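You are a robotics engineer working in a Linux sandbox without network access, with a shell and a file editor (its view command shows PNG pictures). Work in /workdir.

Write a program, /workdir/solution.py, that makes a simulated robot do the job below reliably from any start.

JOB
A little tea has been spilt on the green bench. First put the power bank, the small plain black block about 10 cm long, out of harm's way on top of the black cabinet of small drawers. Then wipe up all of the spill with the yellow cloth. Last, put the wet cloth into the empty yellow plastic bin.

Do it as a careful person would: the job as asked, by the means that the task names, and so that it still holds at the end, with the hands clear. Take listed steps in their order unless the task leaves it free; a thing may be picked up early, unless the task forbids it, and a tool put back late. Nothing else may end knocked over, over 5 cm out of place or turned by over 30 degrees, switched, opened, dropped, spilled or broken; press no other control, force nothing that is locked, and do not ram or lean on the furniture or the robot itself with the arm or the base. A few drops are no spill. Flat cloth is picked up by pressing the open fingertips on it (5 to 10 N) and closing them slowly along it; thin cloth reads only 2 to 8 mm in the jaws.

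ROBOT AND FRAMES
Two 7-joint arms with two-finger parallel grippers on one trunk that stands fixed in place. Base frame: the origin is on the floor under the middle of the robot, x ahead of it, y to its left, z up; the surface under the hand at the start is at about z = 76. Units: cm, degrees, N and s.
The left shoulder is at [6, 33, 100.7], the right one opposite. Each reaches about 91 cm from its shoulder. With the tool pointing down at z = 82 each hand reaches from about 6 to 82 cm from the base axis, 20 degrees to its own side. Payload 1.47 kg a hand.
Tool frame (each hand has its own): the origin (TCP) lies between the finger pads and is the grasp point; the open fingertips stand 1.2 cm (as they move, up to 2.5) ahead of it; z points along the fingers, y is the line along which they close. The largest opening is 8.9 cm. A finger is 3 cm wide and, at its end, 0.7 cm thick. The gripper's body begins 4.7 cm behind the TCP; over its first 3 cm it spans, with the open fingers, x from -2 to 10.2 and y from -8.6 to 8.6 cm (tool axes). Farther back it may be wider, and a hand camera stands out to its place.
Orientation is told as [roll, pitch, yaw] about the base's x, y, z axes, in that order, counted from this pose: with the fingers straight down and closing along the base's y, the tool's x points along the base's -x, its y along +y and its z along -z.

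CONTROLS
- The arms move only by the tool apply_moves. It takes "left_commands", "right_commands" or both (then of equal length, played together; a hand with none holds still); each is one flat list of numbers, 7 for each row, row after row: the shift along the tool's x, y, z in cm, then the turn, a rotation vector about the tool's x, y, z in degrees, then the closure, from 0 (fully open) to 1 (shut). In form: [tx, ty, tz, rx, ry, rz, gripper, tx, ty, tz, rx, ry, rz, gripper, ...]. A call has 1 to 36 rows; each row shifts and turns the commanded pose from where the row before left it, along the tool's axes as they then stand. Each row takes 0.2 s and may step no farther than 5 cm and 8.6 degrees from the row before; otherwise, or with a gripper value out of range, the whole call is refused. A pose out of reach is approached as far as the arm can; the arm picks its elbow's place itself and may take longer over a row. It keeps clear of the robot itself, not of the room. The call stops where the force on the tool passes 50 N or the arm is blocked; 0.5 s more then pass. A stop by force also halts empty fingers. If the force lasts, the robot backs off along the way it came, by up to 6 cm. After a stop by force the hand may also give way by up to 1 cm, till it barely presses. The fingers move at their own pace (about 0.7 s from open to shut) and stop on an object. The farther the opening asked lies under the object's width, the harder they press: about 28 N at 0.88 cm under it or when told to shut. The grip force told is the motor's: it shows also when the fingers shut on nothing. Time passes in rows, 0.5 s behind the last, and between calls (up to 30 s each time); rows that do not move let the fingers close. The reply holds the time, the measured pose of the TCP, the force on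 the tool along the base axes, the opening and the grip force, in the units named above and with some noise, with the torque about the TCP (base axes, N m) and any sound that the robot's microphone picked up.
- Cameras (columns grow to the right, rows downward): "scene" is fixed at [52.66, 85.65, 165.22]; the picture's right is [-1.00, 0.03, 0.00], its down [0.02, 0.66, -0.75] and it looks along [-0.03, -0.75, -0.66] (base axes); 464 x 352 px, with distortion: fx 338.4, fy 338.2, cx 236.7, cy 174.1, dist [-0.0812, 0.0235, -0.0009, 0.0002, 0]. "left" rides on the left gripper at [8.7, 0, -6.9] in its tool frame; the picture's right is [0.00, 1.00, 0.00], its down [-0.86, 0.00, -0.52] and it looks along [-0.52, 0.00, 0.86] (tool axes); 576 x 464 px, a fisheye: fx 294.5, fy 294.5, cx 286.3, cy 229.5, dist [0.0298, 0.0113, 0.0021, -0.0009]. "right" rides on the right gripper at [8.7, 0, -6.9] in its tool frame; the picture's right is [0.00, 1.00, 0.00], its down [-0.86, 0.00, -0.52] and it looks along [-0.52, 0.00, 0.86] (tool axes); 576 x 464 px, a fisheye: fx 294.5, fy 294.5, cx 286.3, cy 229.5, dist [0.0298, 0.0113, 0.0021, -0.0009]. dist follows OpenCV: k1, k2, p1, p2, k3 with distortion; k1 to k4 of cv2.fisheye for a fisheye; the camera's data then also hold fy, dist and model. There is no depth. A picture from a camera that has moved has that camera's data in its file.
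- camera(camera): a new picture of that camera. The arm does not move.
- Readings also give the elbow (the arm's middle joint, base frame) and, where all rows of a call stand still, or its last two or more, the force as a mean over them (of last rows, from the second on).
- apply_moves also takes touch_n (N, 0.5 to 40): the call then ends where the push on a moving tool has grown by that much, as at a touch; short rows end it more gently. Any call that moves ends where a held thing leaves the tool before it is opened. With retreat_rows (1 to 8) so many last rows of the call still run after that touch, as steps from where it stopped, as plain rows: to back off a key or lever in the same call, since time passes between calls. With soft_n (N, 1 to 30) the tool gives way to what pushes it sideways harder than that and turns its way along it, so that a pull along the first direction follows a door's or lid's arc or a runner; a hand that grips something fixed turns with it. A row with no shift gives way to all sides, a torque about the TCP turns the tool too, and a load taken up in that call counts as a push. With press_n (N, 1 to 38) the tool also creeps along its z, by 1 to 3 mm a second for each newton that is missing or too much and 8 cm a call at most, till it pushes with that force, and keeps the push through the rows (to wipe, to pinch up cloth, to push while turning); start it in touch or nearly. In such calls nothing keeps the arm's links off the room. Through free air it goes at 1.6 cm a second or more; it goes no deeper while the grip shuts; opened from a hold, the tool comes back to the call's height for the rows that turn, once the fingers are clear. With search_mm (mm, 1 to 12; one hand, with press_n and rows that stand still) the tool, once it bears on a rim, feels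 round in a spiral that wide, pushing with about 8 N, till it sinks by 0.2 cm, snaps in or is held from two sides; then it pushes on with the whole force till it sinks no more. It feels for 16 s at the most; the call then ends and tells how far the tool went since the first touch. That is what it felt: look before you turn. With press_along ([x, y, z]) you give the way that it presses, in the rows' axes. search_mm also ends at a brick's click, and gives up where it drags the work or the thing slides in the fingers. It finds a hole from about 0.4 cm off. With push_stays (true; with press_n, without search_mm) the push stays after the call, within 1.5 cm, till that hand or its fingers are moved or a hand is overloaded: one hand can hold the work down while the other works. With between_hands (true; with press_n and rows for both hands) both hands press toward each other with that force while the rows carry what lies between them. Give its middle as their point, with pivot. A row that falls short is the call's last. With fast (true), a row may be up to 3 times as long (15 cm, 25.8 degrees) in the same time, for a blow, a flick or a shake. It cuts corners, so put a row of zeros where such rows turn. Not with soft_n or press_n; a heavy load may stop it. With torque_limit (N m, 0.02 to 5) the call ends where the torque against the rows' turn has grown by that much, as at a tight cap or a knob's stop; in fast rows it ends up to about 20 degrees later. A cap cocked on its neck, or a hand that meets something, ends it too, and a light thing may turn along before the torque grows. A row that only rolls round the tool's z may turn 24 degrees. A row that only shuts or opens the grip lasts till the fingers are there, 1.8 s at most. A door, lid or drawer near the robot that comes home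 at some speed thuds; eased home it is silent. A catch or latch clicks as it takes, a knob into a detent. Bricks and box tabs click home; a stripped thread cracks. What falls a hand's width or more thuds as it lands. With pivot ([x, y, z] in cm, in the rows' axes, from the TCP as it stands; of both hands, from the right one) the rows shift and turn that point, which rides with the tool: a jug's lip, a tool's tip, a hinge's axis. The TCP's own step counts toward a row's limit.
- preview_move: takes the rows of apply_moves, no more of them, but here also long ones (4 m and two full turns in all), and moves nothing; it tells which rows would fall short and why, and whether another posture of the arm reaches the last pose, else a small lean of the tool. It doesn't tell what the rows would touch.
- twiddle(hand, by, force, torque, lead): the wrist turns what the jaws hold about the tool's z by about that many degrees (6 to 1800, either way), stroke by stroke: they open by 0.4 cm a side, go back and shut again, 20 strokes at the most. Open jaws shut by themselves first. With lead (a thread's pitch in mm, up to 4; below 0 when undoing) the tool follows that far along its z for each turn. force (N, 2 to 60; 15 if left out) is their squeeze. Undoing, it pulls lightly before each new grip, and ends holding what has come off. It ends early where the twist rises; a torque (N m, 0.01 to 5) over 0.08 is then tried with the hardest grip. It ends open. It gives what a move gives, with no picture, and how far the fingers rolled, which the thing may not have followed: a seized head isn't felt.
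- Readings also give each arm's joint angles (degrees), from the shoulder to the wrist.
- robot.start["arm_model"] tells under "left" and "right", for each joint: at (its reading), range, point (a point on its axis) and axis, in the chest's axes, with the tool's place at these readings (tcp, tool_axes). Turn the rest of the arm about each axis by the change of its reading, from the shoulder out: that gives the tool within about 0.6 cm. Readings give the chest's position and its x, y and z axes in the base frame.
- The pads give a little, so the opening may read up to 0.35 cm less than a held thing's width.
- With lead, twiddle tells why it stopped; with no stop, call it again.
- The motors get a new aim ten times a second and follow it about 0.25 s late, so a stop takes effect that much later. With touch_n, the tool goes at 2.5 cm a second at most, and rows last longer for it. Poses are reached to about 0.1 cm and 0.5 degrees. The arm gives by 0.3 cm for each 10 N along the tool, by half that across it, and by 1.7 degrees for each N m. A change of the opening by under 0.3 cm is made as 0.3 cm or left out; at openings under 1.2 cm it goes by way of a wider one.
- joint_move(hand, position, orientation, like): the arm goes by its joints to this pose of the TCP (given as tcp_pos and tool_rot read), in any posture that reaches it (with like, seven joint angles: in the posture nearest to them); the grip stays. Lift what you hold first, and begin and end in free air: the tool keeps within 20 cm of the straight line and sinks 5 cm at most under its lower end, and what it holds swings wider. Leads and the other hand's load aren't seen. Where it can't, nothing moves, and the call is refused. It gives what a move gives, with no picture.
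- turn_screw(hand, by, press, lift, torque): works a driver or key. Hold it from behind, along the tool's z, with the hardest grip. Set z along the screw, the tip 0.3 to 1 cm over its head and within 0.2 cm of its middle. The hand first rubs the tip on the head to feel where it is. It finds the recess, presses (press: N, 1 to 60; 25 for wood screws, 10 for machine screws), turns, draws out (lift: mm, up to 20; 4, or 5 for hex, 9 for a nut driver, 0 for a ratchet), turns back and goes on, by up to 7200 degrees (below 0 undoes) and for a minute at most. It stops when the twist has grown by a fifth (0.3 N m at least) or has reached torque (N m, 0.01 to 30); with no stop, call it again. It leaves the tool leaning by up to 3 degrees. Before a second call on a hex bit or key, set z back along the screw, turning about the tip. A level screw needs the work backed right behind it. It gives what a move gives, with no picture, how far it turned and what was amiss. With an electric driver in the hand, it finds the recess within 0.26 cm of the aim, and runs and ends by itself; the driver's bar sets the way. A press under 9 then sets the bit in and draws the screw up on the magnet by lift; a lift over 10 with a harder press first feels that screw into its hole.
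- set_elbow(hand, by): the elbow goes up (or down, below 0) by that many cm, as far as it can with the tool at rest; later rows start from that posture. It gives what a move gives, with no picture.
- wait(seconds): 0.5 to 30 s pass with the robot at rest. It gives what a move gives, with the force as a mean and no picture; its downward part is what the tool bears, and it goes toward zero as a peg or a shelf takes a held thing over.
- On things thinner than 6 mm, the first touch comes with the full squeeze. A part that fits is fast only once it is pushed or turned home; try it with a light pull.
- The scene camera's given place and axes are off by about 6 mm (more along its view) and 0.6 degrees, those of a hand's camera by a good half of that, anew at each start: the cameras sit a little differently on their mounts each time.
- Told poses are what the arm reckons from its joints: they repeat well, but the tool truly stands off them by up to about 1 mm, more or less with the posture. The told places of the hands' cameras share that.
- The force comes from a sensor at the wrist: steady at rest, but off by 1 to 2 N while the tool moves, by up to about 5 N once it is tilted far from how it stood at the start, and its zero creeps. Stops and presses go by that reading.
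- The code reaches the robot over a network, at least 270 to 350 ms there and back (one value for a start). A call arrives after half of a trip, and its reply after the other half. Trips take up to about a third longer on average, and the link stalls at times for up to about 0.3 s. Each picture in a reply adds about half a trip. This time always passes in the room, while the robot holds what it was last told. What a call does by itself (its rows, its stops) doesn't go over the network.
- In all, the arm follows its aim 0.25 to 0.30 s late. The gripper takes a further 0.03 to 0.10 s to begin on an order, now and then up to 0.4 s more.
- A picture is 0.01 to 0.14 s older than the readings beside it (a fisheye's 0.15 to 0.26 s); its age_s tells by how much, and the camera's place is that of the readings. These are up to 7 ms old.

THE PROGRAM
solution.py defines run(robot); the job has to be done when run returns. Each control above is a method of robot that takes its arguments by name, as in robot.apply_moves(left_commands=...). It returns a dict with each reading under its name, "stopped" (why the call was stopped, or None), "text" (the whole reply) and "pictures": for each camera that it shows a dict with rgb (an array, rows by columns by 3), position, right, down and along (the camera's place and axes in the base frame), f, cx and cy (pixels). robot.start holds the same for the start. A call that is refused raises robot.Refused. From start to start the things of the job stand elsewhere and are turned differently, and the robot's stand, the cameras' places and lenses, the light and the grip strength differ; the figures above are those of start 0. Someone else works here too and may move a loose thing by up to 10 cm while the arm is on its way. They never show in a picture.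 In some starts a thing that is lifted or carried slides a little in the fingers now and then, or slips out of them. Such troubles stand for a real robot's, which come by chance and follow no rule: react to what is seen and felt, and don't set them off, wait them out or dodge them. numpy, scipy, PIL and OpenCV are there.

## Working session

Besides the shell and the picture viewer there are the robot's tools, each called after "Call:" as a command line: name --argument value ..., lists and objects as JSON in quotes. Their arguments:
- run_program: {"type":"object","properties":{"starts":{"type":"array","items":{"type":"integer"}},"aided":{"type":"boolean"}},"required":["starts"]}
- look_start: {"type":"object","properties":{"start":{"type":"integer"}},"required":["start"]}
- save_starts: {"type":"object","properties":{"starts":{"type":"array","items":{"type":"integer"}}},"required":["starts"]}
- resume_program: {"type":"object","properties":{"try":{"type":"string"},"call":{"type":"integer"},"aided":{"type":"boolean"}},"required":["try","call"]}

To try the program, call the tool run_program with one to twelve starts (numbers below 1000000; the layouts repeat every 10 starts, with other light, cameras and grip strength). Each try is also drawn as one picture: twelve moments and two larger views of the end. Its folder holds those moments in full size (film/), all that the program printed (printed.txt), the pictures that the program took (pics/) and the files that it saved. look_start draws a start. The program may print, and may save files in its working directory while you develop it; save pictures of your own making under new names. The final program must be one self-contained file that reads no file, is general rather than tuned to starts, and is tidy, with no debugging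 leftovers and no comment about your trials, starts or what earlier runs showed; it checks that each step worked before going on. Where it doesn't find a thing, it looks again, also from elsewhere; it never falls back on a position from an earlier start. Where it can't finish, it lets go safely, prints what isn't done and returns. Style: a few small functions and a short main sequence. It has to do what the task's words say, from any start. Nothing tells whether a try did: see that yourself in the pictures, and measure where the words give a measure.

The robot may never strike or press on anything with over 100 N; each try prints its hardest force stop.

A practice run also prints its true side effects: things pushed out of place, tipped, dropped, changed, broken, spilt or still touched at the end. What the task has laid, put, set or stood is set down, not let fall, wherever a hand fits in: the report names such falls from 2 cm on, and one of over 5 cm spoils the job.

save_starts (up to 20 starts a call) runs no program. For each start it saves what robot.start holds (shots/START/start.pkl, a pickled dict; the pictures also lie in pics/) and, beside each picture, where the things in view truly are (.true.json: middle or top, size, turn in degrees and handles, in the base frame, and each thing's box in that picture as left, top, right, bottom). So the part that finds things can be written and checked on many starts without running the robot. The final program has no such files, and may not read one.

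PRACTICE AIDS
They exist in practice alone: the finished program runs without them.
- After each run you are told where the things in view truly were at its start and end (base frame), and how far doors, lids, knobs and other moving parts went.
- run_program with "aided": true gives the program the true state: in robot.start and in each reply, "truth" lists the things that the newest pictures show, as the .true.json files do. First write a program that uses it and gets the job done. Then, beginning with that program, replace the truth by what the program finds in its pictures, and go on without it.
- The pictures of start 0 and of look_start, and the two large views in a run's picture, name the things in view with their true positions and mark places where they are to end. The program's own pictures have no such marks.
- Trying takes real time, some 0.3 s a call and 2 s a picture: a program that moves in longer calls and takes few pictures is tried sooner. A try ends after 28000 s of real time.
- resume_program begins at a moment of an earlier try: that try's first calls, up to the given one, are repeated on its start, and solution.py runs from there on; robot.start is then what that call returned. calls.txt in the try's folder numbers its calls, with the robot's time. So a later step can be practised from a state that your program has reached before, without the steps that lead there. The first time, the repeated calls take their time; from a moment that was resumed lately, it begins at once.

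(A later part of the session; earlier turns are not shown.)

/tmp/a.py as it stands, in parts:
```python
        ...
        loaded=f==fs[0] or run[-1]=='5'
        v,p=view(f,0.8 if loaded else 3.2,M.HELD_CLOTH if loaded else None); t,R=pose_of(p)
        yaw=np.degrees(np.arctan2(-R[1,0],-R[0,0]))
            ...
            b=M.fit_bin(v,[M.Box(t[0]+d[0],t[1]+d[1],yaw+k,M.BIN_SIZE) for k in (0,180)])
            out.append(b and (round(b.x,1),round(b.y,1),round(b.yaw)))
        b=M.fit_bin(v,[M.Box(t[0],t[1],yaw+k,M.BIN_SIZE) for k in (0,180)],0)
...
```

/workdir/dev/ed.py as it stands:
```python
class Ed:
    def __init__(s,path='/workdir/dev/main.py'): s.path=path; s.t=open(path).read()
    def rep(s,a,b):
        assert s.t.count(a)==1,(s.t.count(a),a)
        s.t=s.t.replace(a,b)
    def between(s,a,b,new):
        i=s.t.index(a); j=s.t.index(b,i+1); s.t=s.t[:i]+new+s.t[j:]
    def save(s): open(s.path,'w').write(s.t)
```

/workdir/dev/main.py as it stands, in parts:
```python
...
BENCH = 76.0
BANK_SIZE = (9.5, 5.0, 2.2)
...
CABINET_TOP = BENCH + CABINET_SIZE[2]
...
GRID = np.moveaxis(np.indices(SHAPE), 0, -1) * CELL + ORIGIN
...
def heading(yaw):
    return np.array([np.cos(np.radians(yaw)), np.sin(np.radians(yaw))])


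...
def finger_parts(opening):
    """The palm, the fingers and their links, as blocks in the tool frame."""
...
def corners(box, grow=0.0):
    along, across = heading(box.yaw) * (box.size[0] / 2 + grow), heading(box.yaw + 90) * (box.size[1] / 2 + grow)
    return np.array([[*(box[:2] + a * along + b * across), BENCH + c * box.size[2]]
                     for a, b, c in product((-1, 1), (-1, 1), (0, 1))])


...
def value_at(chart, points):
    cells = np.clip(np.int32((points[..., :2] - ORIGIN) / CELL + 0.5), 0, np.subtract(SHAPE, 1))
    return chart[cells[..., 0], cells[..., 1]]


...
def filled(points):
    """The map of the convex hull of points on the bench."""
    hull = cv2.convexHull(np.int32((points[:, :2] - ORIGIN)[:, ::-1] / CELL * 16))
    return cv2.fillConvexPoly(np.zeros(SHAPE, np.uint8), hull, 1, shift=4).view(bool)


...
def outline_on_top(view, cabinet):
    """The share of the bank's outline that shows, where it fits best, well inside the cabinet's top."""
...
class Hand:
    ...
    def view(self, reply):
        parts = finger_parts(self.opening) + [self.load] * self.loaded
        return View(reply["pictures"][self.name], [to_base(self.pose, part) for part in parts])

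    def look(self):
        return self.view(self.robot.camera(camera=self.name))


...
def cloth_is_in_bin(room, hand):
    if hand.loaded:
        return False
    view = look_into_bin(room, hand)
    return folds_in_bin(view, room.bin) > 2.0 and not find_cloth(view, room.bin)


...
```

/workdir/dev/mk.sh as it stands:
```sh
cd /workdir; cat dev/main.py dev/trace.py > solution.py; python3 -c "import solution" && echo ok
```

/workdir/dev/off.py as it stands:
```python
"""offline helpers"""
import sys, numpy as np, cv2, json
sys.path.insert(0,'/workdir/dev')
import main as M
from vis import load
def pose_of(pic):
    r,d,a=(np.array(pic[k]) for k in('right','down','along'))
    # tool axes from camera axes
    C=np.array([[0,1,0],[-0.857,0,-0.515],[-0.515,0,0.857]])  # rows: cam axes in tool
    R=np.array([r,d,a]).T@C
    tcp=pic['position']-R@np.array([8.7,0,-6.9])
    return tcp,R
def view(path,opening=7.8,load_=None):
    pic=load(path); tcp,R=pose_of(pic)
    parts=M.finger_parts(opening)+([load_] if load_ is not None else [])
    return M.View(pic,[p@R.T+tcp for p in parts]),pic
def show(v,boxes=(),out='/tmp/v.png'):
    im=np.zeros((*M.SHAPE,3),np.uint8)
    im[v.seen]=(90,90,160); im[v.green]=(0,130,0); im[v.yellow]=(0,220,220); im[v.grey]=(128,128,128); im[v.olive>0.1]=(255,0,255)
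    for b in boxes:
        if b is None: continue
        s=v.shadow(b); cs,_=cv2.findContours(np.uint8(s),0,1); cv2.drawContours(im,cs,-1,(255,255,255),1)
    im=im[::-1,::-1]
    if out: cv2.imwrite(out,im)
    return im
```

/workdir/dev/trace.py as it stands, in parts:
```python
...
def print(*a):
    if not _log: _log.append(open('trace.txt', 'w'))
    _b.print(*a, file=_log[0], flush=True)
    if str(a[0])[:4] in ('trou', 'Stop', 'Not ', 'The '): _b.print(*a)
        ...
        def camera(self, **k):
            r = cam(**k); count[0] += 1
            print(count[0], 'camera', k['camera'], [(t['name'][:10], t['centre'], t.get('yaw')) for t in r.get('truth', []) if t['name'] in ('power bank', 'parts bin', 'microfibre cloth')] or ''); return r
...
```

```bash
cd /workdir/dev && python3 - <<'E'
from ed import Ed
e=Ed()
e.between('def outline_on_top','def folds_in_bin','''def outline_on_top(view, cabinet):
    """How clear the faintest side of the bank's outline is, where it fits best well inside the cabinet's top."""
    edges = view.edges(CABINET_TOP + BANK_SIZE[2])
    spots = GRID[filled(corners(cabinet, grow=-3.0))][::2, None, None]
    ends = np.array([[-1, -1], [-1, 1], [1, 1], [1, -1]]) * np.subtract(BANK_SIZE[:2], 0.6) / 2
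    sides = np.linspace(ends, np.roll(ends, 1, 0), 10)[1:-1]
    return max(value_at(edges, spots + sides @ [heading(yaw), heading(yaw + 90)]).mean(1).min(1).max() for yaw in range(0, 180, 3))


''')
e.rep('''    def view(self, reply):
        parts = finger_parts(self.opening) + [self.load] * self.loaded
''','''    def view(self, reply, hide_load=True):
        parts = finger_parts(self.opening) + ([self.load] if self.loaded and hide_load else [])
''')
e.rep('''    def look(self):
        return self.view(self.robot.camera(camera=self.name))
''','''    def look(self, hide_load=True):
        return self.view(self.robot.camera(camera=self.name), hide_load)
''')
e.rep("view, before = hand.look(), room.bin","view, before = hand.look(hide_load=False), room.bin")
e.rep("BENCH + 25, pose.yaw, 0))","BENCH + 23, pose.yaw, 0))")
e.rep("hand.pose.z < BENCH + 26","hand.pose.z < BENCH + 24")
e.save()
E
sed -i 's/M.HELD_CLOTH if loaded else None/None/' /tmp/a.py; sed -i 's/(round(b.x,1),round(b.y,1),round(b.yaw))/"%.1f %.1f %.0f"%b[:3]/' /tmp/a.py; time python3 /tmp/a.py
```

```text
010_start0/pics/085 0.95 0.44
011_start0/pics/098 0.91 0.48
012_start5/pics/091 0.94 0.36
012_start7/pics/066 0.98 0.33
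../runs/011_start0/pics/149_right.png True [62. -4. 97.] ['60.6 -2.2 -51', '60.6 -2.2 -51', '60.6 -2.2 -51', '60.6 -2.2 -51', '60.6 -2.2 -51'] (np.float64(0.87), np.float64(7.400000000000001))
../runs/011_start0/pics/158_right.png False [61. -2. 97.] ['60.7 -2.4 -52', '60.7 -2.4 -52', '60.7 -2.4 -52', '60.7 -2.4 -52', '60.7 -2.4 -52'] (np.float64(0.82), np.float64(28.120000000000005))
../runs/012_start7/pics/115_right.png True [ 60. -19.  97.] ['58.4 -18.3 170', '58.4 -18.3 170', '58.4 -18.3 170', '58.4 -18.3 170', '58.4 -18.3 170'] (np.float64(0.79), np.float64(7.800000000000002))
../runs/012_start7/pics/125_right.png False [ 60. -18.  97.] ['59.8 -18.5 -10', '59.8 -18.5 -10', '59.8 -18.5 -10', '59.8 -18.5 -10', '59.8 -18.5 -10'] (np.float64(0.81), np.float64(22.560000000000006))
../runs/012_start5/pics/147_right.png True [ 63. -10.  97.] ['63.9 -10.2 -175', '63.9 -10.2 -175', '63.9 -10.2 -175', '63.9 -10.2 -175', '63.9 -10.2 -175'] (np.float64(0.9), np.float64(13.680000000000003))
../runs/012_start5/pics/380_right.png True [ 63. -10.  97.] ['63.8 -10.1 -175', '63.8 -10.1 -175', '63.8 -10.1 -175', '63.8 -10.1 -175', '63.8 -10.1 -175'] (np.float64(0.9), np.float64(6.7200000000000015))
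real	0m8.795s
user	0m8.900s
sys	0m0.116s
```

```bash
cd /workdir/dev && sed -i 's/folds_in_bin(view, room.bin) > 2.0/folds_in_bin(view, room.bin) > 6/' main.py && sh mk.sh
```

```text
ok
```

Call:
run_program --starts '[11,13,15,12]'

```text
start 11: the program ran to its end; ended at 298 s after 150 calls; force stops 0; side effects: power bank was dropped, not set down; power bank was let fall 8 cm into its place; picture: runs/013_start11/film.png
truly, at the start (base frame, cm): power bank middle [48.5, 15.8, 77.1], turned -71.0 degrees; parts cabinet top top [83.5, -2.0, 106.0], turned -90.0 degrees; microfibre cloth middle [34.4, -2.3, 76.3], its own corners [[28.5, 4.0, 76.5], [28.4, -7.6, 76.5], [39.9, -8.5, 76.3], [40.1, 3.2, 76.3]], 100% lying open; parts bin middle [59.2, -15.8, 82.2], turned 170.0 degrees
truly, at the end (base frame, cm): power bank middle [62.2, 13.9, 77.1], turned -15.0 degrees; parts cabinet top top [83.5, -2.0, 106.0], turned -90.0 degrees; microfibre cloth middle [34.4, -2.3, 76.3], its own corners [[28.5, 4.0, 76.5], [28.4, -7.6, 76.5], [39.9, -8.5, 76.3], [40.1, 3.2, 76.3]], 100% lying open; parts bin middle [59.2, -15.8, 82.2], turned 170.0 degrees; tea bottle cap middle [43.3, 60.7, 93.3], turned -162.0 degrees; used blue glove middle [36.7, 47.0, 81.3]; teal scrap pail middle [36.4, 47.4, 81.3], turned -90.0 degrees; tea bottle middle [43.3, 60.7, 85.0], turned -162.0 degrees
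truly, parts that move: top left parts cabinet drawer slides from 0 (shut) to 125 (open) mm: 0 at the start, 0 to 0 on the way, 0 at the end; top second parts cabinet drawer slides from 0 (shut) to 125 (open) mm: 0 at the start, 0 to 0 on the way, 0 at the end; second left parts cabinet drawer slides from 0 (shut) to 125 (open) mm: 0 at the start, 0 to 0 on the way, 0 at the end; second second parts cabinet drawer slides from 0 (shut) to 125 (open) mm: 0 at the start, 0 to 0 on the way, 0 at the end; top third parts cabinet drawer slides from 0 (shut) to 125 (open) mm: 0 at the start, 0 to 0 on the way, 0 at the end; third left parts cabinet drawer slides from 0 (shut) to 125 (open) mm: 0 at the start, 0 to 0 on the way, 0 at the end; bottom left parts cabinet drawer slides from 0 (shut) to 125 (open) mm: 0 at the start, 0 to 0 on the way, 0 at the end; third second parts cabinet drawer slides from 0 (shut) to 125 (open) mm: 0 at the start, 0 to 0 on the way, 0 at the end
trouble: it found no way there; nothing moved
trouble: the left hand has lost its load
trouble: it found no way there; nothing moved
trouble: the left hand has lost its load
trouble: it found no way there; nothing moved
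trouble: the left hand has lost its load
trouble: it found no way there; nothing moved
trouble: the left hand has lost its load
trouble: it found no way there; nothing moved
trouble: it found no way there; nothing moved
Stopped: 10 tries were not enough
Not done: put the power bank on the cabinet; wipe up the spill; put the cloth in the bin

start 13: the program ran to its end; ended at 480 s after 221 calls; force stops 0; side effects: none; picture: runs/013_start13/film.png
truly, at the start (base frame, cm): power bank middle [72.0, 15.5, 77.1], turned 7.0 degrees; parts cabinet top top [83.5, -7.0, 106.0], turned -90.0 degrees; microfibre cloth middle [34.4, -7.3, 76.3], its own corners [[28.5, -1.0, 76.5], [28.4, -12.6, 76.5], [39.9, -13.5, 76.3], [40.1, -1.8, 76.3]], 100% lying open; parts bin middle [53.5, -19.6, 82.2], turned -151.0 degrees
truly, at the end (base frame, cm): power bank middle [83.2, -2.7, 107.1], turned -16.0 degrees; parts cabinet top top [83.5, -7.0, 106.0], turned -90.0 degrees; microfibre cloth middle [54.7, -20.2, 77.5], its own corners [[54.7, -14.1, 77.0], [47.8, -19.1, 76.8], [55.2, -26.7, 76.7], [59.1, -23.6, 76.7]], 63% lying open; parts bin middle [53.5, -19.6, 82.3], turned -151.0 degrees; tea bottle cap middle [43.3, 55.7, 93.3], turned -162.0 degrees; used blue glove middle [36.7, 42.0, 81.3]; tea bottle middle [43.3, 55.7, 85.0], turned -162.0 degrees; teal scrap pail middle [36.4, 42.4, 81.3], turned -90.0 degrees; phone middle [30.6, 54.8, 76.4], turned -102.0 degrees
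truly, parts that move: top left parts cabinet drawer slides from 0 (shut) to 125 (open) mm: 0 at the start, 0 to 0 on the way, 0 at the end; top second parts cabinet drawer slides from 0 (shut) to 125 (open) mm: 0 at the start, 0 to 0 on the way, 0 at the end; second left parts cabinet drawer slides from 0 (shut) to 125 (open) mm: 0 at the start, 0 to 0 on the way, 0 at the end; third left parts cabinet drawer slides from 0 (shut) to 125 (open) mm: 0 at the start, 0 to 0 on the way, 0 at the end; bottom left parts cabinet drawer slides from 0 (shut) to 125 (open) mm: 0 at the start, 0 to 0 on the way, 0 at the end; third second parts cabinet drawer slides from 0 (shut) to 125 (open) mm: 0 at the start, 0 to 0 on the way, 0 at the end; second second parts cabinet drawer slides from 0 (shut) to 125 (open) mm: 0 at the start, 0 to 0 on the way, 0 at the end; bottom second parts cabinet drawer slides from 0 (shut) to 125 (open) mm: 0 at the start, 0 to 0 on the way, 0 at the end
trouble: it found no way there; nothing moved
trouble: it found no way there; nothing moved
trouble: it found no way there; nothing moved
trouble: it found no way there; nothing moved
trouble: it found no way there; nothing moved
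trouble: it found no way there; nothing moved
trouble: it found no way there; nothing moved
The job is done.

start 15: the program ran to its end; ended at 433 s after 206 calls; force stops 0; side effects: none; picture: runs/013_start15/film.png
truly, at the start (base frame, cm): power bank middle [43.7, 31.8, 77.1], turned 5.0 degrees; parts cabinet top top [88.5, 3.0, 106.0], turned -90.0 degrees; microfibre cloth middle [39.4, 2.7, 76.3], its own corners [[33.5, 9.0, 76.5], [33.4, -2.6, 76.5], [44.9, -3.5, 76.3], [45.1, 8.2, 76.3]], 100% lying open; parts bin middle [64.1, -10.3, 82.2], turned -85.0 degrees
truly, at the end (base frame, cm): power bank middle [62.3, 29.3, 77.1], turned 0.0 degrees; parts cabinet top top [88.5, 3.0, 106.0], turned -90.0 degrees; microfibre cloth middle [39.4, 2.7, 76.3], its own corners [[33.5, 9.0, 76.5], [33.4, -2.6, 76.5], [44.9, -3.5, 76.3], [45.1, 8.2, 76.3]], 100% lying open; parts bin middle [64.1, -10.3, 82.2], turned -85.0 degrees; tea bottle cap middle [48.3, 65.7, 93.3], turned -162.0 degrees; used blue glove middle [41.7, 52.0, 81.3]; teal scrap pail middle [41.4, 52.4, 81.3], turned -90.0 degrees; tea bottle middle [48.3, 65.7, 85.0], turned -162.0 degrees
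truly, parts that move: top left parts cabinet drawer slides from 0 (shut) to 125 (open) mm: 0 at the start, 0 to 0 on the way, 0 at the end; top second parts cabinet drawer slides from 0 (shut) to 125 (open) mm: 0 at the start, 0 to 0 on the way, 0 at the end; third left parts cabinet drawer slides from 0 (shut) to 125 (open) mm: 0 at the start, 0 to 0 on the way, 0 at the end; bottom left parts cabinet drawer slides from 0 (shut) to 125 (open) mm: 0 at the start, 0 to 0 on the way, 0 at the end; second left parts cabinet drawer slides from 0 (shut) to 125 (open) mm: 0 at the start, 0 to 0 on the way, 0 at the end; third second parts cabinet drawer slides from 0 (shut) to 125 (open) mm: 0 at the start, 0 to 0 on the way, 0 at the end; bottom second parts cabinet drawer slides from 0 (shut) to 125 (open) mm: 0 at the start, 0 to 0 on the way, 0 at the end; second second parts cabinet drawer slides from 0 (shut) to 125 (open) mm: 0 at the start, 0 to 0 on the way, 0 at the end
trouble: it found no way there; nothing moved
trouble: it found no way there; nothing moved
trouble: it found no way there; nothing moved
trouble: it found no way there; nothing moved
trouble: it found no way there; nothing moved
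trouble: it found no way there; nothing moved
trouble: it found no way there; nothing moved
trouble: it found no way there; nothing moved
trouble: it found no way there; nothing moved
trouble: it found no way there; nothing moved
Stopped: 10 tries were not enough
Not done: put the power bank on the cabinet; wipe up the spill; put the cloth in the bin

start 12: the program ran to its end; ended at 299 s after 144 calls; force stops 0; side effects: none; picture: runs/013_start12/film.png
truly, at the start (base frame, cm): power bank middle [48.2, 19.0, 77.1], turned -92.0 degrees; parts cabinet top top [83.5, -2.0, 106.0], turned -90.0 degrees; microfibre cloth middle [34.4, -2.3, 76.3], its own corners [[28.5, 4.0, 76.5], [28.4, -7.6, 76.5], [39.9, -8.5, 76.3], [40.1, 3.2, 76.3]], 100% lying open; parts bin middle [56.9, -16.6, 82.2], turned 1.0 degrees
truly, at the end (base frame, cm): power bank middle [62.0, 24.8, 77.1], turned -9.0 degrees; parts cabinet top top [83.5, -2.0, 106.0], turned -90.0 degrees; microfibre cloth middle [34.4, -2.3, 76.3], its own corners [[28.5, 4.0, 76.5], [28.4, -7.6, 76.5], [39.9, -8.5, 76.3], [40.1, 3.2, 76.3]], 100% lying open; parts bin middle [56.9, -16.6, 82.2], turned 1.0 degrees; used blue glove middle [36.7, 47.0, 81.3]; teal scrap pail middle [36.4, 47.4, 81.3], turned -90.0 degrees; tea bottle middle [43.3, 60.7, 85.0], turned -162.0 degrees
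truly, parts that move: top left parts cabinet drawer slides from 0 (shut) to 125 (open) mm: 0 at the start, 0 to 0 on the way, 0 at the end; top second parts cabinet drawer slides from 0 (shut) to 125 (open) mm: 0 at the start, 0 to 0 on the way, 0 at the end; second left parts cabinet drawer slides from 0 (shut) to 125 (open) mm: 0 at the start, 0 to 0 on the way, 0 at the end; second second parts cabinet drawer slides from 0 (shut) to 125 (open) mm: 0 at the start, 0 to 0 on the way, 0 at the end; top third parts cabinet drawer slides from 0 (shut) to 125 (open) mm: 0 at the start, 0 to 0 on the way, 0 at the end; third left parts cabinet drawer slides from 0 (shut) to 125 (open) mm: 0 at the start, 0 to 0 on the way, 0 at the end; bottom left parts cabinet drawer slides from 0 (shut) to 125 (open) mm: 0 at the start, 0 to 0 on the way, 0 at the end; third second parts cabinet drawer slides from 0 (shut) to 125 (open) mm: 0 at the start, 0 to 0 on the way, 0 at the end
trouble: it found no way there; nothing moved
trouble: it found no way there; nothing moved
trouble: it found no way there; nothing moved
trouble: it found no way there; nothing moved
trouble: it found no way there; nothing moved
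trouble: it found no way there; nothing moved
trouble: there is no room to take the power bank
trouble: there is no room to take the power bank
trouble: there is no room to take the power bank
trouble: there is no room to take the power bank
Stopped: 10 tries were not enough
Not done: put the power bank on the cabinet; wipe up the spill; put the cloth in the bin
```

```bash
cd /workdir && grep -v "find_bin\|fit_bin" runs/013_start11/trace.txt | cut -c1-230 | sed -n 8,75p; for s in 11 13 15 12; do grep REFUSED runs/013_start$s/trace.txt | python3 -c "
import sys,re
for l in sys.stdin:
    print($s,re.sub(r'(\d+\.\d)\d+',r'\1',l.replace('np.float64','')).strip()[:150])" | cut -d' ' -f1,3- | uniq -c; done
```

```text
   find_cloth  -> Box(34.40 -2.50 90.0 [13.  12.4  0. ])
   find_bank  -> Box(48.76 15.40 108.2 )
   find_cloth  -> None
   best ["reach the cabinet's top"] -> Pose(82.84 -1.73 108.82 165.0 52.0)
4 t18 l n4  [50.01, 18.03, 117.99] [0.3, 34.8, 179.9] o 7.8 F [0.3, -0.1, -0.1] j [17, -25, 5, 120, -12, 53, 27]  
   best ['take the power bank'] -> Pose(48.76 15.40 78.96 108.2 0.0)
5 t22 l n17  [48.77, 15.47, 86.91] [-0.4, -0.1, 108.4] o 7.8 F [0.2, 0.2, 0.0] j [32, 6, -10, 127, 1, 46, -49]  
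6 camera left 
   find_bank  -> Box(48.27 15.64 109.7 )
   best ['take the power bank'] -> Pose(48.27 15.64 78.96 109.7 0.0)
7 t24 l n4  [48.3, 15.69, 82.48] [0.0, -0.3, 109.6] o 7.8 F [0.0, 0.2, 0.0] j [31, 10, -9, 130, 2, 39, -49]  
8 t27 l n10 {'touch_n': 6} [48.32, 15.57, 78.97] [0.3, 0.1, 109.7] o 7.8 F [0.0, 0.3, 0.2] j [30, 15, -8, 131, 4, 34, -51]  
9 camera left 
   find_bank  -> Box(48.26 15.81 108.9 )
10 t31 l n7  [48.22, 15.61, 79.02] [0.2, 0.2, 110.1] o 4.99 F [-1.1, 0.3, 0.4] j [31, 14, -8, 131, 4, 34, -50]  
11 t32 l n4  [48.23, 15.61, 79.02] [0.2, 0.2, 110.1] o 4.99 F [0.3, -0.1, 0.0] j [31, 14, -8, 131, 4, 34, -50]  
   best ['lay the power bank down'] -> Pose(58.01 12.00 79.02 158.0 0.2)
12 t35 l n6  [48.3, 15.62, 84.0] [0.2, 0.2, 110.1] o 4.99 F [0.1, 0.0, -1.4] j [31, 8, -8, 129, 2, 42, -49]  
13 t38 l n11  [57.95, 11.94, 84.01] [-0.2, 0.4, 157.8] o 4.99 F [-0.2, 0.0, -1.3] j [37, 26, -17, 105, 9, 49, -6]  
14 t39 l n4  [57.99, 12.0, 80.49] [-0.2, 0.4, 157.8] o 4.99 F [0.1, -0.2, -1.5] j [36, 29, -16, 106, 10, 45, -7]  
15 t42 l n12 {'touch_n': 5} [58.03, 11.99, 79.02] [0.2, 0.2, 158.1] o 4.99 F [0.4, 0.2, -0.7] j [35, 31, -15, 106, 11, 43, -7] the force on the tool changed by as much 
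16 t44 l n7  [58.04, 11.99, 79.03] [0.2, 0.2, 158.0] o 7.75 F [-0.1, 0.1, 0.0] j [35, 31, -15, 106, 11, 43, -7]  
17 t46 l n4  [58.03, 12.0, 81.52] [0.2, 0.3, 158.0] o 7.75 F [0.3, 0.0, 0.1] j [36, 28, -15, 105, 10, 46, -7]  
18 t50 l n8 {'touch_n': 10} [58.04, 11.96, 86.98] [-0.3, 0.1, 158.0] o 7.75 F [0.1, 0.2, 0.1] j [36, 23, -16, 103, 7, 54, -5]  
19 t51 l n4  [58.03, 11.97, 86.97] [-0.3, 0.1, 158.0] o 7.75 F [0.0, 0.0, 0.1] j [36, 23, -16, 103, 7, 54, -5]  
   best ['take the power bank'] -> Pose(57.54 12.23 78.82 158.0 52.0)
20 t55 l n13  [50.05, 18.05, 117.98] [0.4, 34.7, -179.7] o 7.75 F [0.1, -0.1, -0.1] j [37, -25, -9, 119, -23, 56, 35]  
21 t56 l J [49.96, 17.98, 118.03] [-0.1, 35.0, 179.9] o 7.75 F [0.3, 0.0, 0.3] j [3, -26, 16, 120, -5, 52, 21]  
22 t58 l J [52.49, 16.03, 107.6] [0.1, 40.5, 172.8] o 7.75 F [0.4, -0.1, -0.2] j [-2, -24, 23, 138, 0, 24, 15]  
23 t60 l J [55.02, 14.14, 97.2] [-0.1, 46.4, 165.2] o 7.75 F [0.0, 0.2, -0.1] j [-21, -8, 36, 145, -37, -5, 40]  
24 t61 l J [57.55, 12.22, 86.84] [-0.1, 52.0, 157.8] o 7.75 F [0.5, -0.2, 0.2] j [21, 18, 0, 144, 0, -35, 0]  
25 camera left 
   find_bank  -> Box(57.63 11.86 157.9 )
   best ['take the power bank'] -> Pose(57.16 12.05 78.82 157.9 52.0)
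26 t64 l n4  [57.1, 12.06, 82.33] [-0.1, 52.0, 157.9] o 7.75 F [0.2, 0.1, 0.1] j [22, 27, 0, 143, 0, -43, 0]  
27 t67 l n10 {'touch_n': 6} [57.15, 12.06, 78.85] [-0.1, 52.0, 157.9] o 7.75 F [0.2, 0.0, 0.1] j [22, 35, 0, 141, 0, -48, 0]  
28 camera left 
   find_bank  -> None
29 t71 l n7  [57.15, 12.09, 78.87] [-0.2, 52.2, 158.0] o 4.99 F [0.0, 1.9, 1.3] j [22, 35, 0, 141, 1, -48, 0]  
30 t72 l n4  [57.15, 12.08, 78.86] [-0.2, 52.3, 158.0] o 4.99 F [0.3, 1.6, 1.9] j [22, 35, 0, 141, 1, -48, 0]  
31 t74 l n6  [57.18, 12.05, 83.83] [0.6, 52.0, 158.5] o 4.99 F [0.3, 0.1, -1.8] j [21, 24, 1, 144, 0, -41, 0]  
32 t76 l J [57.18, 12.03, 98.43] [0.1, 52.3, 161.9] o 4.99 F [0.4, 0.0, -1.8] j [20, 0, 12, 140, 43, -16, -33]  
33 REFUSED {'hand': 'left', 'position': [57.18, 12.05, 112.8247217135887], 'orientation': [0, 52.0, 165.0], 'like': [np.float64(22.261228066475915), 0, 0, 128, 0, 0, np.float64(7.261228066475923)]} it found no way there; nothing m
trouble: it found no way there; nothing moved
34 t78 l n4 {'touch_n': 10} [57.2, 12.03, 99.35] [0.1, 52.3, 161.8] o 4.99 F [0.3, 0.0, -1.7] j [19, -1, 14, 138, 56, -14, -45]  
   best ["reach the cabinet's top"] -> Pose(82.84 -1.73 108.82 165.0 52.0)
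35 t80 l J [57.13, 12.04, 91.54] [-0.3, 52.3, 159.8] o 4.99 F [0.4, 0.1, -1.5] j [34, 9, -10, 146, 5, -28, 0]  
36 t82 l J [57.21, 12.1, 83.89] [0.3, 52.2, 158.1] o 4.99 F [0.3, 0.0, -1.4] j [22, 24, 0, 144, 0, -41, 0]  
37 t86 l n24 {'touch_n': 5} [57.13, 12.06, 79.08] [0.0, 52.7, 157.9] o 4.99 F [-0.2, 0.6, 0.1] j [22, 35, 0, 141, 0, -49, 0] the force on the tool changed by as much 
38 t89 l n7  [57.15, 12.13, 79.03] [0.2, 52.4, 158.5] o 7.75 F [0.4, -0.2, -0.1] j [22, 34, 0, 141, 0, -48, 0]  
39 t91 l n4  [57.06, 12.08, 81.57] [-0.6, 52.3, 157.9] o 7.75 F [0.1, 0.0, -0.1] j [23, 29, 0, 143, 1, -44, 0]  
40 t94 l n8 {'touch_n': 10} [57.15, 12.08, 86.96] [0.2, 52.4, 158.0] o 7.75 F [0.1, 0.4, -0.3] j [22, 18, 0, 145, 0, -36, 0]  
41 t96 l n4  [57.15, 12.08, 86.95] [0.2, 52.4, 158.0] o 7.75 F [0.2, 0.3, -0.3] j [22, 18, 0, 145, 0, -36, 0]  
   best ['take the power bank'] -> Pose(57.16 12.05 78.82 157.9 52.0)
42 t97 l J [57.2, 12.05, 86.9] [-0.2, 51.9, 157.7] o 7.75 F [0.1, -0.2, -0.1] j [22, 18, 0, 145, 0, -35, 0]  
43 camera left 
   find_bank  -> Box(57.45 11.72 157.9 )
   best ['take the power bank'] -> Pose(56.98 11.91 78.82 157.9 52.0)
44 t100 l n4  [56.97, 11.92, 82.29] [0.0, 52.1, 157.8] o 7.75 F [0.4, 0.1, 0.0] j [22, 27, 0, 143, 1, -43, 0]  
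45 t102 l n9 {'touch_n': 6} [56.97, 11.9, 78.75] [0.0, 52.0, 157.8] o 7.75 F [0.1, 0.2, -0.1] j [22, 35, 0, 141, 0, -48, 0]  
46 camera left 
   find_bank  -> Box(57.53 11.78 157.1 )
47 t106 l n7  [56.97, 11.87, 78.76] [-0.2, 52.0, 157.8] o 4.99 F [-0.6, 1.0, -0.2] j [22, 35, 0, 141, 1, -48, 0]  
48 t108 l n4  [56.97, 11.87, 78.76] [-0.2, 52.0, 157.8] o 4.99 F [-0.3, 0.1, -0.1] j [22, 35, 0, 141, 1, -48, 0]  
49 t109 l n6  [56.91, 11.91, 83.8] [0.6, 52.1, 158.4] o 0.81 F [0.7, 0.2, -0.3] j [21, 24, 0, 144, 0, -41, 0] the held thing left the tool; the comman 
50 t111 l J [56.93, 11.88, 98.29] [0.2, 52.2, 162.1] o 0.0 F [0.0, 0.8, -0.1] j [0, 0, 33, 140, 45, -16, -34]  
trouble: the left hand has lost its load
51 t113 l n4 {'touch_n': 10} [56.92, 11.91, 99.3] [0.2, 52.3, 162.1] o 0.0 F [0.3, 0.4, -0.3] j [-1, -1, 35, 139, 54, -14, -42]  
      1 11 REFUSED {'hand': 'left', 'position': [57.1, 12.0, 112.8], 'orientation': [0, 52.0, 165.0], 'like': [(22.2), 0, 0, 128, 0, 0, (7.2)]} it found no wa
      1 11 REFUSED {'hand': 'left', 'position': [57.0, 11.6, 112.8], 'orientation': [0, 52.0, 165.0], 'like': [(22.6), 0, 0, 128, 0, 0, (7.6)]} it found no wa
      1 11 REFUSED {'hand': 'left', 'position': [57.5, 11.5, 112.8], 'orientation': [0, 52.0, 165.0], 'like': [(22.5), 0, 0, 128, 0, 0, (7.5)]} it found no wa
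      1 11 REFUSED {'hand': 'left', 'position': [58.9, 13.1, 112.8], 'orientation': [0, 52.0, 165.0], 'like': [(20.5), 0, 0, 128, 0, 0, (5.5)]} it found no wa
      1 11 REFUSED {'hand': 'left', 'position': [61.4, 14.2, 112.8], 'orientation': [0, 52.0, 165.0], 'like': [(18.7), 0, 0, 128, 0, 0, (3.7)]} it found no w
      1 11 REFUSED {'hand': 'left', 'position': [61.3, 14.0, 112.8], 'orientation': [0, 52.0, 165.0], 'like': [(18.8), 0, 0, 128, 0, 0, (3.8)]} it found no w
      1 13 REFUSED {'hand': 'left', 'position': [62.4, 22.0, 112.8], 'orientation': [0, 52.0, 164.5], 'like': [(10.9), 0, 0, 128, 0, 0, (-4.4)]} it found no w
      1 13 REFUSED {'hand': 'left', 'position': [62.4, 22.0, 112.8], 'orientation': [0, 52.0, 164.5], 'like': [(11.0), 0, 0, 128, 0, 0, (-4.4)]} it found no w
      1 13 REFUSED {'hand': 'left', 'position': [62.4, 21.9, 112.8], 'orientation': [0, 52.0, 164.5], 'like': [(11.0), 0, 0, 128, 0, 0, (-4.3)]} it found no w
      1 13 REFUSED {'hand': 'left', 'position': [62.4, 21.7, 112.8], 'orientation': [0, 52.0, 164.5], 'like': [(11.3), 0, 0, 128, 0, 0, (-4.1)]} it found no w
      1 13 REFUSED {'hand': 'left', 'position': [62.4, 21.6, 112.8], 'orientation': [0, 52.0, 164.5], 'like': [(11.3), 0, 0, 128, 0, 0, (-4.0)]} it found no 
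      1 13 REFUSED {'hand': 'left', 'position': [62.4, 21.5, 112.8], 'orientation': [0, 52.0, 164.5], 'like': [(11.4), 0, 0, 128, 0, 0, (-3.9)]} it found no 
      1 13 REFUSED {'hand': 'left', 'position': [62.4, 21.4, 112.8], 'orientation': [0, 52.0, 164.5], 'like': [(11.5), 0, 0, 128, 0, 0, (-3.8)]} it found no 
      1 15 REFUSED {'hand': 'left', 'position': [61.2, 28.1, 112.8], 'orientation': [0, 52.0, 164.8], 'like': [(5.0), 0, 0, 128, 0, 0, (-10.1)]} it found no w
      1 15 REFUSED {'hand': 'left', 'position': [61.4, 28.2, 112.8], 'orientation': [0, 52.0, 164.8], 'like': [(4.8), 0, 0, 128, 0, 0, (-10.2)]} it found no w
      1 15 REFUSED {'hand': 'left', 'position': [61.4, 28.2, 112.8], 'orientation': [0, 52.0, 164.8], 'like': [(4.8), 0, 0, 128, 0, 0, (-10.3)]} it found no w
      1 15 REFUSED {'hand': 'left', 'position': [61.3, 28.3, 112.8], 'orientation': [0, 52.0, 164.8], 'like': [(4.7), 0, 0, 128, 0, 0, (-10.3)]} it found no w
      1 15 REFUSED {'hand': 'left', 'position': [61.6, 28.4, 112.8], 'orientation': [0, 52.0, 164.8], 'like': [(4.6), 0, 0, 128, 0, 0, (-10.4)]} it found no 
      1 15 REFUSED {'hand': 'left', 'position': [61.3, 28.6, 112.8], 'orientation': [0, 52.0, 164.8], 'like': [(4.5), 0, 0, 128, 0, 0, (-10.6)]} it found no 
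      1 15 REFUSED {'hand': 'left', 'position': [61.4, 28.8, 112.8], 'orientation': [0, 52.0, 164.8], 'like': [(4.2), 0, 0, 128, 0, 0, (-10.8)]} it found no 
      1 15 REFUSED {'hand': 'left', 'position': [61.3, 29.0, 112.8], 'orientation': [0, 52.0, 164.8], 'like': [(4.1), 0, 0, 128, 0, 0, (-11.0)]} it found no 
      1 15 REFUSED {'hand': 'left', 'position': [61.6, 29.1, 112.8], 'orientation': [0, 52.0, 164.8], 'like': [(3.9), 0, 0, 128, 0, 0, (-11.1)]} it found no 
      1 15 REFUSED {'hand': 'left', 'position': [61.3, 29.2, 112.8], 'orientation': [0, 52.0, 164.8], 'like': [(3.8), 0, 0, 128, 0, 0, (-11.3)]} it found no 
      1 12 REFUSED {'hand': 'left', 'position': [61.5, 25.9, 112.8], 'orientation': [0, 52.0, 164.8], 'like': [(7.2), 0, 0, 128, 0, 0, (-7.9)]} it found no wa
      1 12 REFUSED {'hand': 'left', 'position': [61.4, 25.7, 112.8], 'orientation': [0, 52.0, 164.8], 'like': [(7.4), 0, 0, 128, 0, 0, (-7.7)]} it found no wa
      1 12 REFUSED {'hand': 'left', 'position': [61.3, 25.5, 112.8], 'orientation': [0, 52.0, 164.8], 'like': [(7.6), 0, 0, 128, 0, 0, (-7.5)]} it found no wa
      1 12 REFUSED {'hand': 'left', 'position': [61.3, 25.4, 112.8], 'orientation': [0, 52.0, 164.8], 'like': [(7.7), 0, 0, 128, 0, 0, (-7.4)]} it found no wa
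      1 12 REFUSED {'hand': 'left', 'position': [61.3, 25.1, 112.8], 'orientation': [0, 52.0, 164.8], 'like': [(8.0), 0, 0, 128, 0, 0, (-7.1)]} it found no w
      1 12 REFUSED {'hand': 'left', 'position': [61.0, 25.0, 112.8], 'orientation': [0, 52.0, 164.8], 'like': [(8.2), 0, 0, 128, 0, 0, (-6.9)]} it found no w
```

```bash
cd /workdir && grep -n "left the tool\|thud\|trouble" -B1 runs/013_start11/trace.txt | cut -c1-210 | grep -v REFUSED | tail -32; echo; grep -n "REFUSED" -A400 runs/013_start13/trace.txt | grep " J \|outline\|folds\|spill_is\|fit_bin" | tail -22 | cut -c1-170; echo; grep -n "no room" -B12 runs/013_start12/trace.txt | head -30 | cut -c1-170
```

```text
61:trouble: it found no way there; nothing moved
--
83-48 t108 l n4  [56.97, 11.87, 78.76] [-0.2, 52.0, 157.8] o 4.99 F [-0.3, 0.1, -0.1] j [22, 35, 0, 141, 1, -48, 0]  
84:49 t109 l n6  [56.91, 11.91, 83.8] [0.6, 52.1, 158.4] o 0.81 F [0.7, 0.2, -0.3] j [21, 24, 0, 144, 0, -41, 0] the held thing left the tool; the comman 
85-50 t111 l J [56.93, 11.88, 98.29] [0.2, 52.2, 162.1] o 0.0 F [0.0, 0.8, -0.1] j [0, 0, 33, 140, 45, -16, -34]  
86:trouble: the left hand has lost its load
--
106:trouble: it found no way there; nothing moved
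--
108-   best ["reach the cabinet's top"] -> Pose(82.84 -1.73 108.82 165.0 52.0)
109:64 t136 l J [57.11, 11.75, 91.73] [-0.1, 52.0, 160.6] o 0.0 F [0.4, 0.3, -0.1] j [38, 9, -13, 145, 7, -27, -1] the held thing left the tool; the comman ['heard: thud']
110:trouble: the left hand has lost its load
--
130:trouble: it found no way there; nothing moved
--
132-   best ["reach the cabinet's top"] -> Pose(82.84 -1.73 108.82 165.0 52.0)
133:78 t161 l J [59.25, 13.45, 96.31] [-0.1, 51.2, 166.1] o 0.0 F [-0.6, 1.0, -2.7] j [42, 5, -11, 137, 46, -17, -33] the held thing left the tool; the comman ['heard: thud']
134:trouble: the left hand has lost its load
--
154:trouble: it found no way there; nothing moved
--
177-106 t214 l n6  [58.96, 13.0, 83.86] [0.2, 51.9, 166.4] o 4.99 F [0.4, 0.3, -1.5] j [45, 27, -22, 141, 4, -37, 11]  
178:107 t215 l J [61.03, 14.05, 94.48] [1.0, 52.7, 169.0] o 0.0 F [0.4, -1.0, 4.4] j [55, 11, -31, 139, 15, -21, -2] the held thing left the tool; the comman 
179:trouble: the left hand has lost its load
--
206:trouble: it found no way there; nothing moved
--
232:trouble: it found no way there; nothing moved

189-126 t255 l J [69.1, 21.61, 83.93] [0.0, 51.8, 169.1] o 5.0 F [1.0, -0.4, -2.1] j [9, 33, 0, 125, -1, -30, 0]  
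196-132 t271 l J [69.04, 21.53, 86.84] [0.2, 52.0, 169.3] o 7.79 F [1.2, -0.6, -0.6] j [9, 28, 0, 126, -1, -27, 0]  
208-140 t285 l J [65.78, 21.5, 98.35] [0.4, 51.9, 167.8] o 5.0 F [1.3, -0.7, -2.1] j [-3, 7, 11, 132, -11, -12, 7]  
213-143 t289 l J [67.46, 21.47, 91.62] [0.3, 52.1, 168.5] o 5.0 F [1.2, -0.4, -2.2] j [7, 19, 2, 130, -3, -22, 1]  
214-144 t290 l J [69.09, 21.46, 83.97] [0.1, 52.5, 169.6] o 5.0 F [1.0, -0.5, -2.3] j [10, 33, 0, 125, 0, -31, 0]  
221-150 t306 l J [69.03, 21.55, 86.74] [0.3, 52.1, 169.7] o 7.85 F [1.3, -0.3, -0.6] j [9, 28, 0, 126, 0, -27, 0]  
233-158 t320 l J [65.58, 21.23, 98.27] [0.1, 51.9, 167.8] o 5.03 F [1.1, -0.5, -2.2] j [2, 7, 7, 133, -6, -12, 4]  
234-159 t322 l J [62.42, 21.33, 112.87] [0.2, 52.0, 164.7] o 5.03 F [1.0, -0.9, -2.0] j [18, -11, -6, 127, 9, 11, -11]  
235-160 t324 l J [71.05, 9.82, 112.84] [0.2, 52.0, 164.9] o 5.03 F [1.5, 0.0, -2.4] j [31, 10, -12, 103, -5, 14, 9]  
236-161 t326 l J [79.53, -1.83, 112.86] [-0.2, 52.2, 164.5] o 5.03 F [1.0, -0.3, -2.2] j [34, 38, -12, 61, -5, 29, 16]  
243-167 t339 l J [79.58, -1.72, 112.78] [0.1, 52.3, 164.7] o 7.75 F [1.2, -0.3, -0.4] j [33, 38, -11, 61, -5, 28, 16]  
245-   outline_on_top  -> 0.9976152
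246-169 t341 l J [70.13, 7.86, 114.21] [0.2, 41.9, 149.9] o 7.75 F [0.7, -0.2, -0.7] j [12, 13, 8, 90, 8, 35, -15]  
247-170 t343 l J [60.61, 17.44, 115.66] [0.1, 31.4, 134.7] o 7.75 F [0.2, -0.2, -0.7] j [15, -2, -5, 98, 20, 58, -42]  
248-171 t345 l J [51.06, 26.97, 117.14] [-0.1, 20.8, 120.1] o 7.75 F [0.4, -0.4, -0.6] j [48, -16, -40, 101, 5, 78, -52]  
249-172 t346 l J [41.48, 36.45, 118.52] [0.0, 10.5, 104.9] o 7.75 F [-0.1, -0.2, -0.1] j [19, -22, -23, 102, 1, 96, -77]  
250-173 t348 l J [31.96, 46.02, 120.01] [-0.1, 0.1, 89.9] o 7.75 F [-0.2, -0.1, -0.8] j [-24, -29, -1, 105, 0, 104, -115]  
255-   fit_bin  -> None
295-   spill_is_gone  -> True
299-   fit_bin  -> Box(53.58 -19.53 119.7 )
309-   fit_bin  -> Box(53.51 -19.47 119.7 )
310-   folds_in_bin  -> 8.96

188-125 t263 l J [61.01, 25.03, 91.58] [0.2, 52.0, 169.2] o 5.02 F [0.2, -1.1, -1.2] j [-5, 10, 12, 145, -6, -27, 0]  
189-126 t264 l J [61.03, 24.93, 83.87] [-0.4, 52.0, 170.2] o 5.02 F [0.0, -0.8, -1.1] j [7, 24, 0, 143, -2, -40, 0]  
190-127 t269 l n24 {'touch_n': 5} [61.08, 24.99, 78.87] [0.2, 52.3, 170.8] o 5.02 F [-0.2, -0.8, 0.2] j [6, 35, 0, 140, -2, -48, 0] the force on the tool changed by as mu
191-128 t271 l n7  [61.03, 24.96, 78.91] [0.8, 52.1, 171.3] o 7.79 F [0.1, -1.0, 0.4] j [6, 35, 0, 140, -2, -47, 0]  
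192-129 t273 l n4  [61.07, 24.91, 81.42] [-0.3, 52.0, 170.9] o 7.79 F [0.2, -0.7, 0.4] j [7, 29, 0, 142, 0, -44, 0]  
193-130 t277 l n8 {'touch_n': 10} [61.07, 24.92, 86.97] [-0.3, 52.0, 170.9] o 7.79 F [0.3, -1.1, 0.1] j [7, 18, 0, 144, 0, -35, 0]  
194-131 t278 l n4  [61.06, 24.92, 86.95] [-0.3, 52.0, 170.9] o 7.79 F [0.1, -1.0, 0.2] j [7, 18, 0, 144, 0, -35, 0]  
195-   best ['take the power bank'] -> Pose(61.08 24.98 78.82 170.5 52.0)
196-132 t279 l J [61.1, 24.94, 86.84] [-0.3, 52.0, 170.4] o 7.79 F [0.2, -1.0, 0.2] j [6, 18, 0, 144, -2, -35, 0]  
197-133 camera left 
198-   find_bin  -> None
199-   find_bank  -> Box(68.35 -7.73 121.6 )
200:trouble: there is no room to take the power bank
201-134 t282 l n4 {'touch_n': 10} [61.11, 25.02, 87.79] [0.2, 51.7, 170.4] o 7.79 F [0.3, -1.0, 0.3] j [5, 16, 1, 144, -4, -33, 1]  
202-   best ["reach the cabinet's top"] -> Pose(82.47 -1.93 108.82 164.8 52.0)
203-135 t284 l n4  [61.11, 25.01, 87.79] [0.2, 51.7, 170.3] o 7.79 F [0.3, -1.0, 0.4] j [5, 16, 1, 144, -4, -33, 1]  
204:trouble: there is no room to take the power bank
205-136 t285 l n4 {'touch_n': 10} [61.04, 24.91, 88.84] [0.2, 51.8, 170.8] o 7.79 F [0.3, -0.8, 0.1] j [6, 14, 1, 145, -3, -31, 1]  
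206-   best ["reach the cabinet's top"] -> Pose(82.47 -1.93 108.82 164.8 52.0)
207-137 t287 l n4  [61.05, 24.92, 88.84] [0.2, 51.8, 170.8] o 7.79 F [0.3, -0.8, 0.1] j [6, 14, 1, 145, -3, -31, 1]  
208:trouble: there is no room to take the power bank
209-138 t289 l n4 {'touch_n': 10} [61.08, 24.93, 89.83] [0.2, 51.8, 170.8] o 7.79 F [-0.1, -1.0, 0.4] j [6, 13, 1, 145, -3, -30, 1]  
210-   best ["reach the cabinet's top"] -> Pose(82.47 -1.93 108.82 164.8 52.0)
211-139 t290 l n4  [61.08, 24.93, 89.81] [0.2, 51.8, 170.8] o 7.79 F [0.1, -0.9, 0.5] j [6, 13, 1, 145, -3, -30, 1]  
212:trouble: there is no room to take the power bank
```

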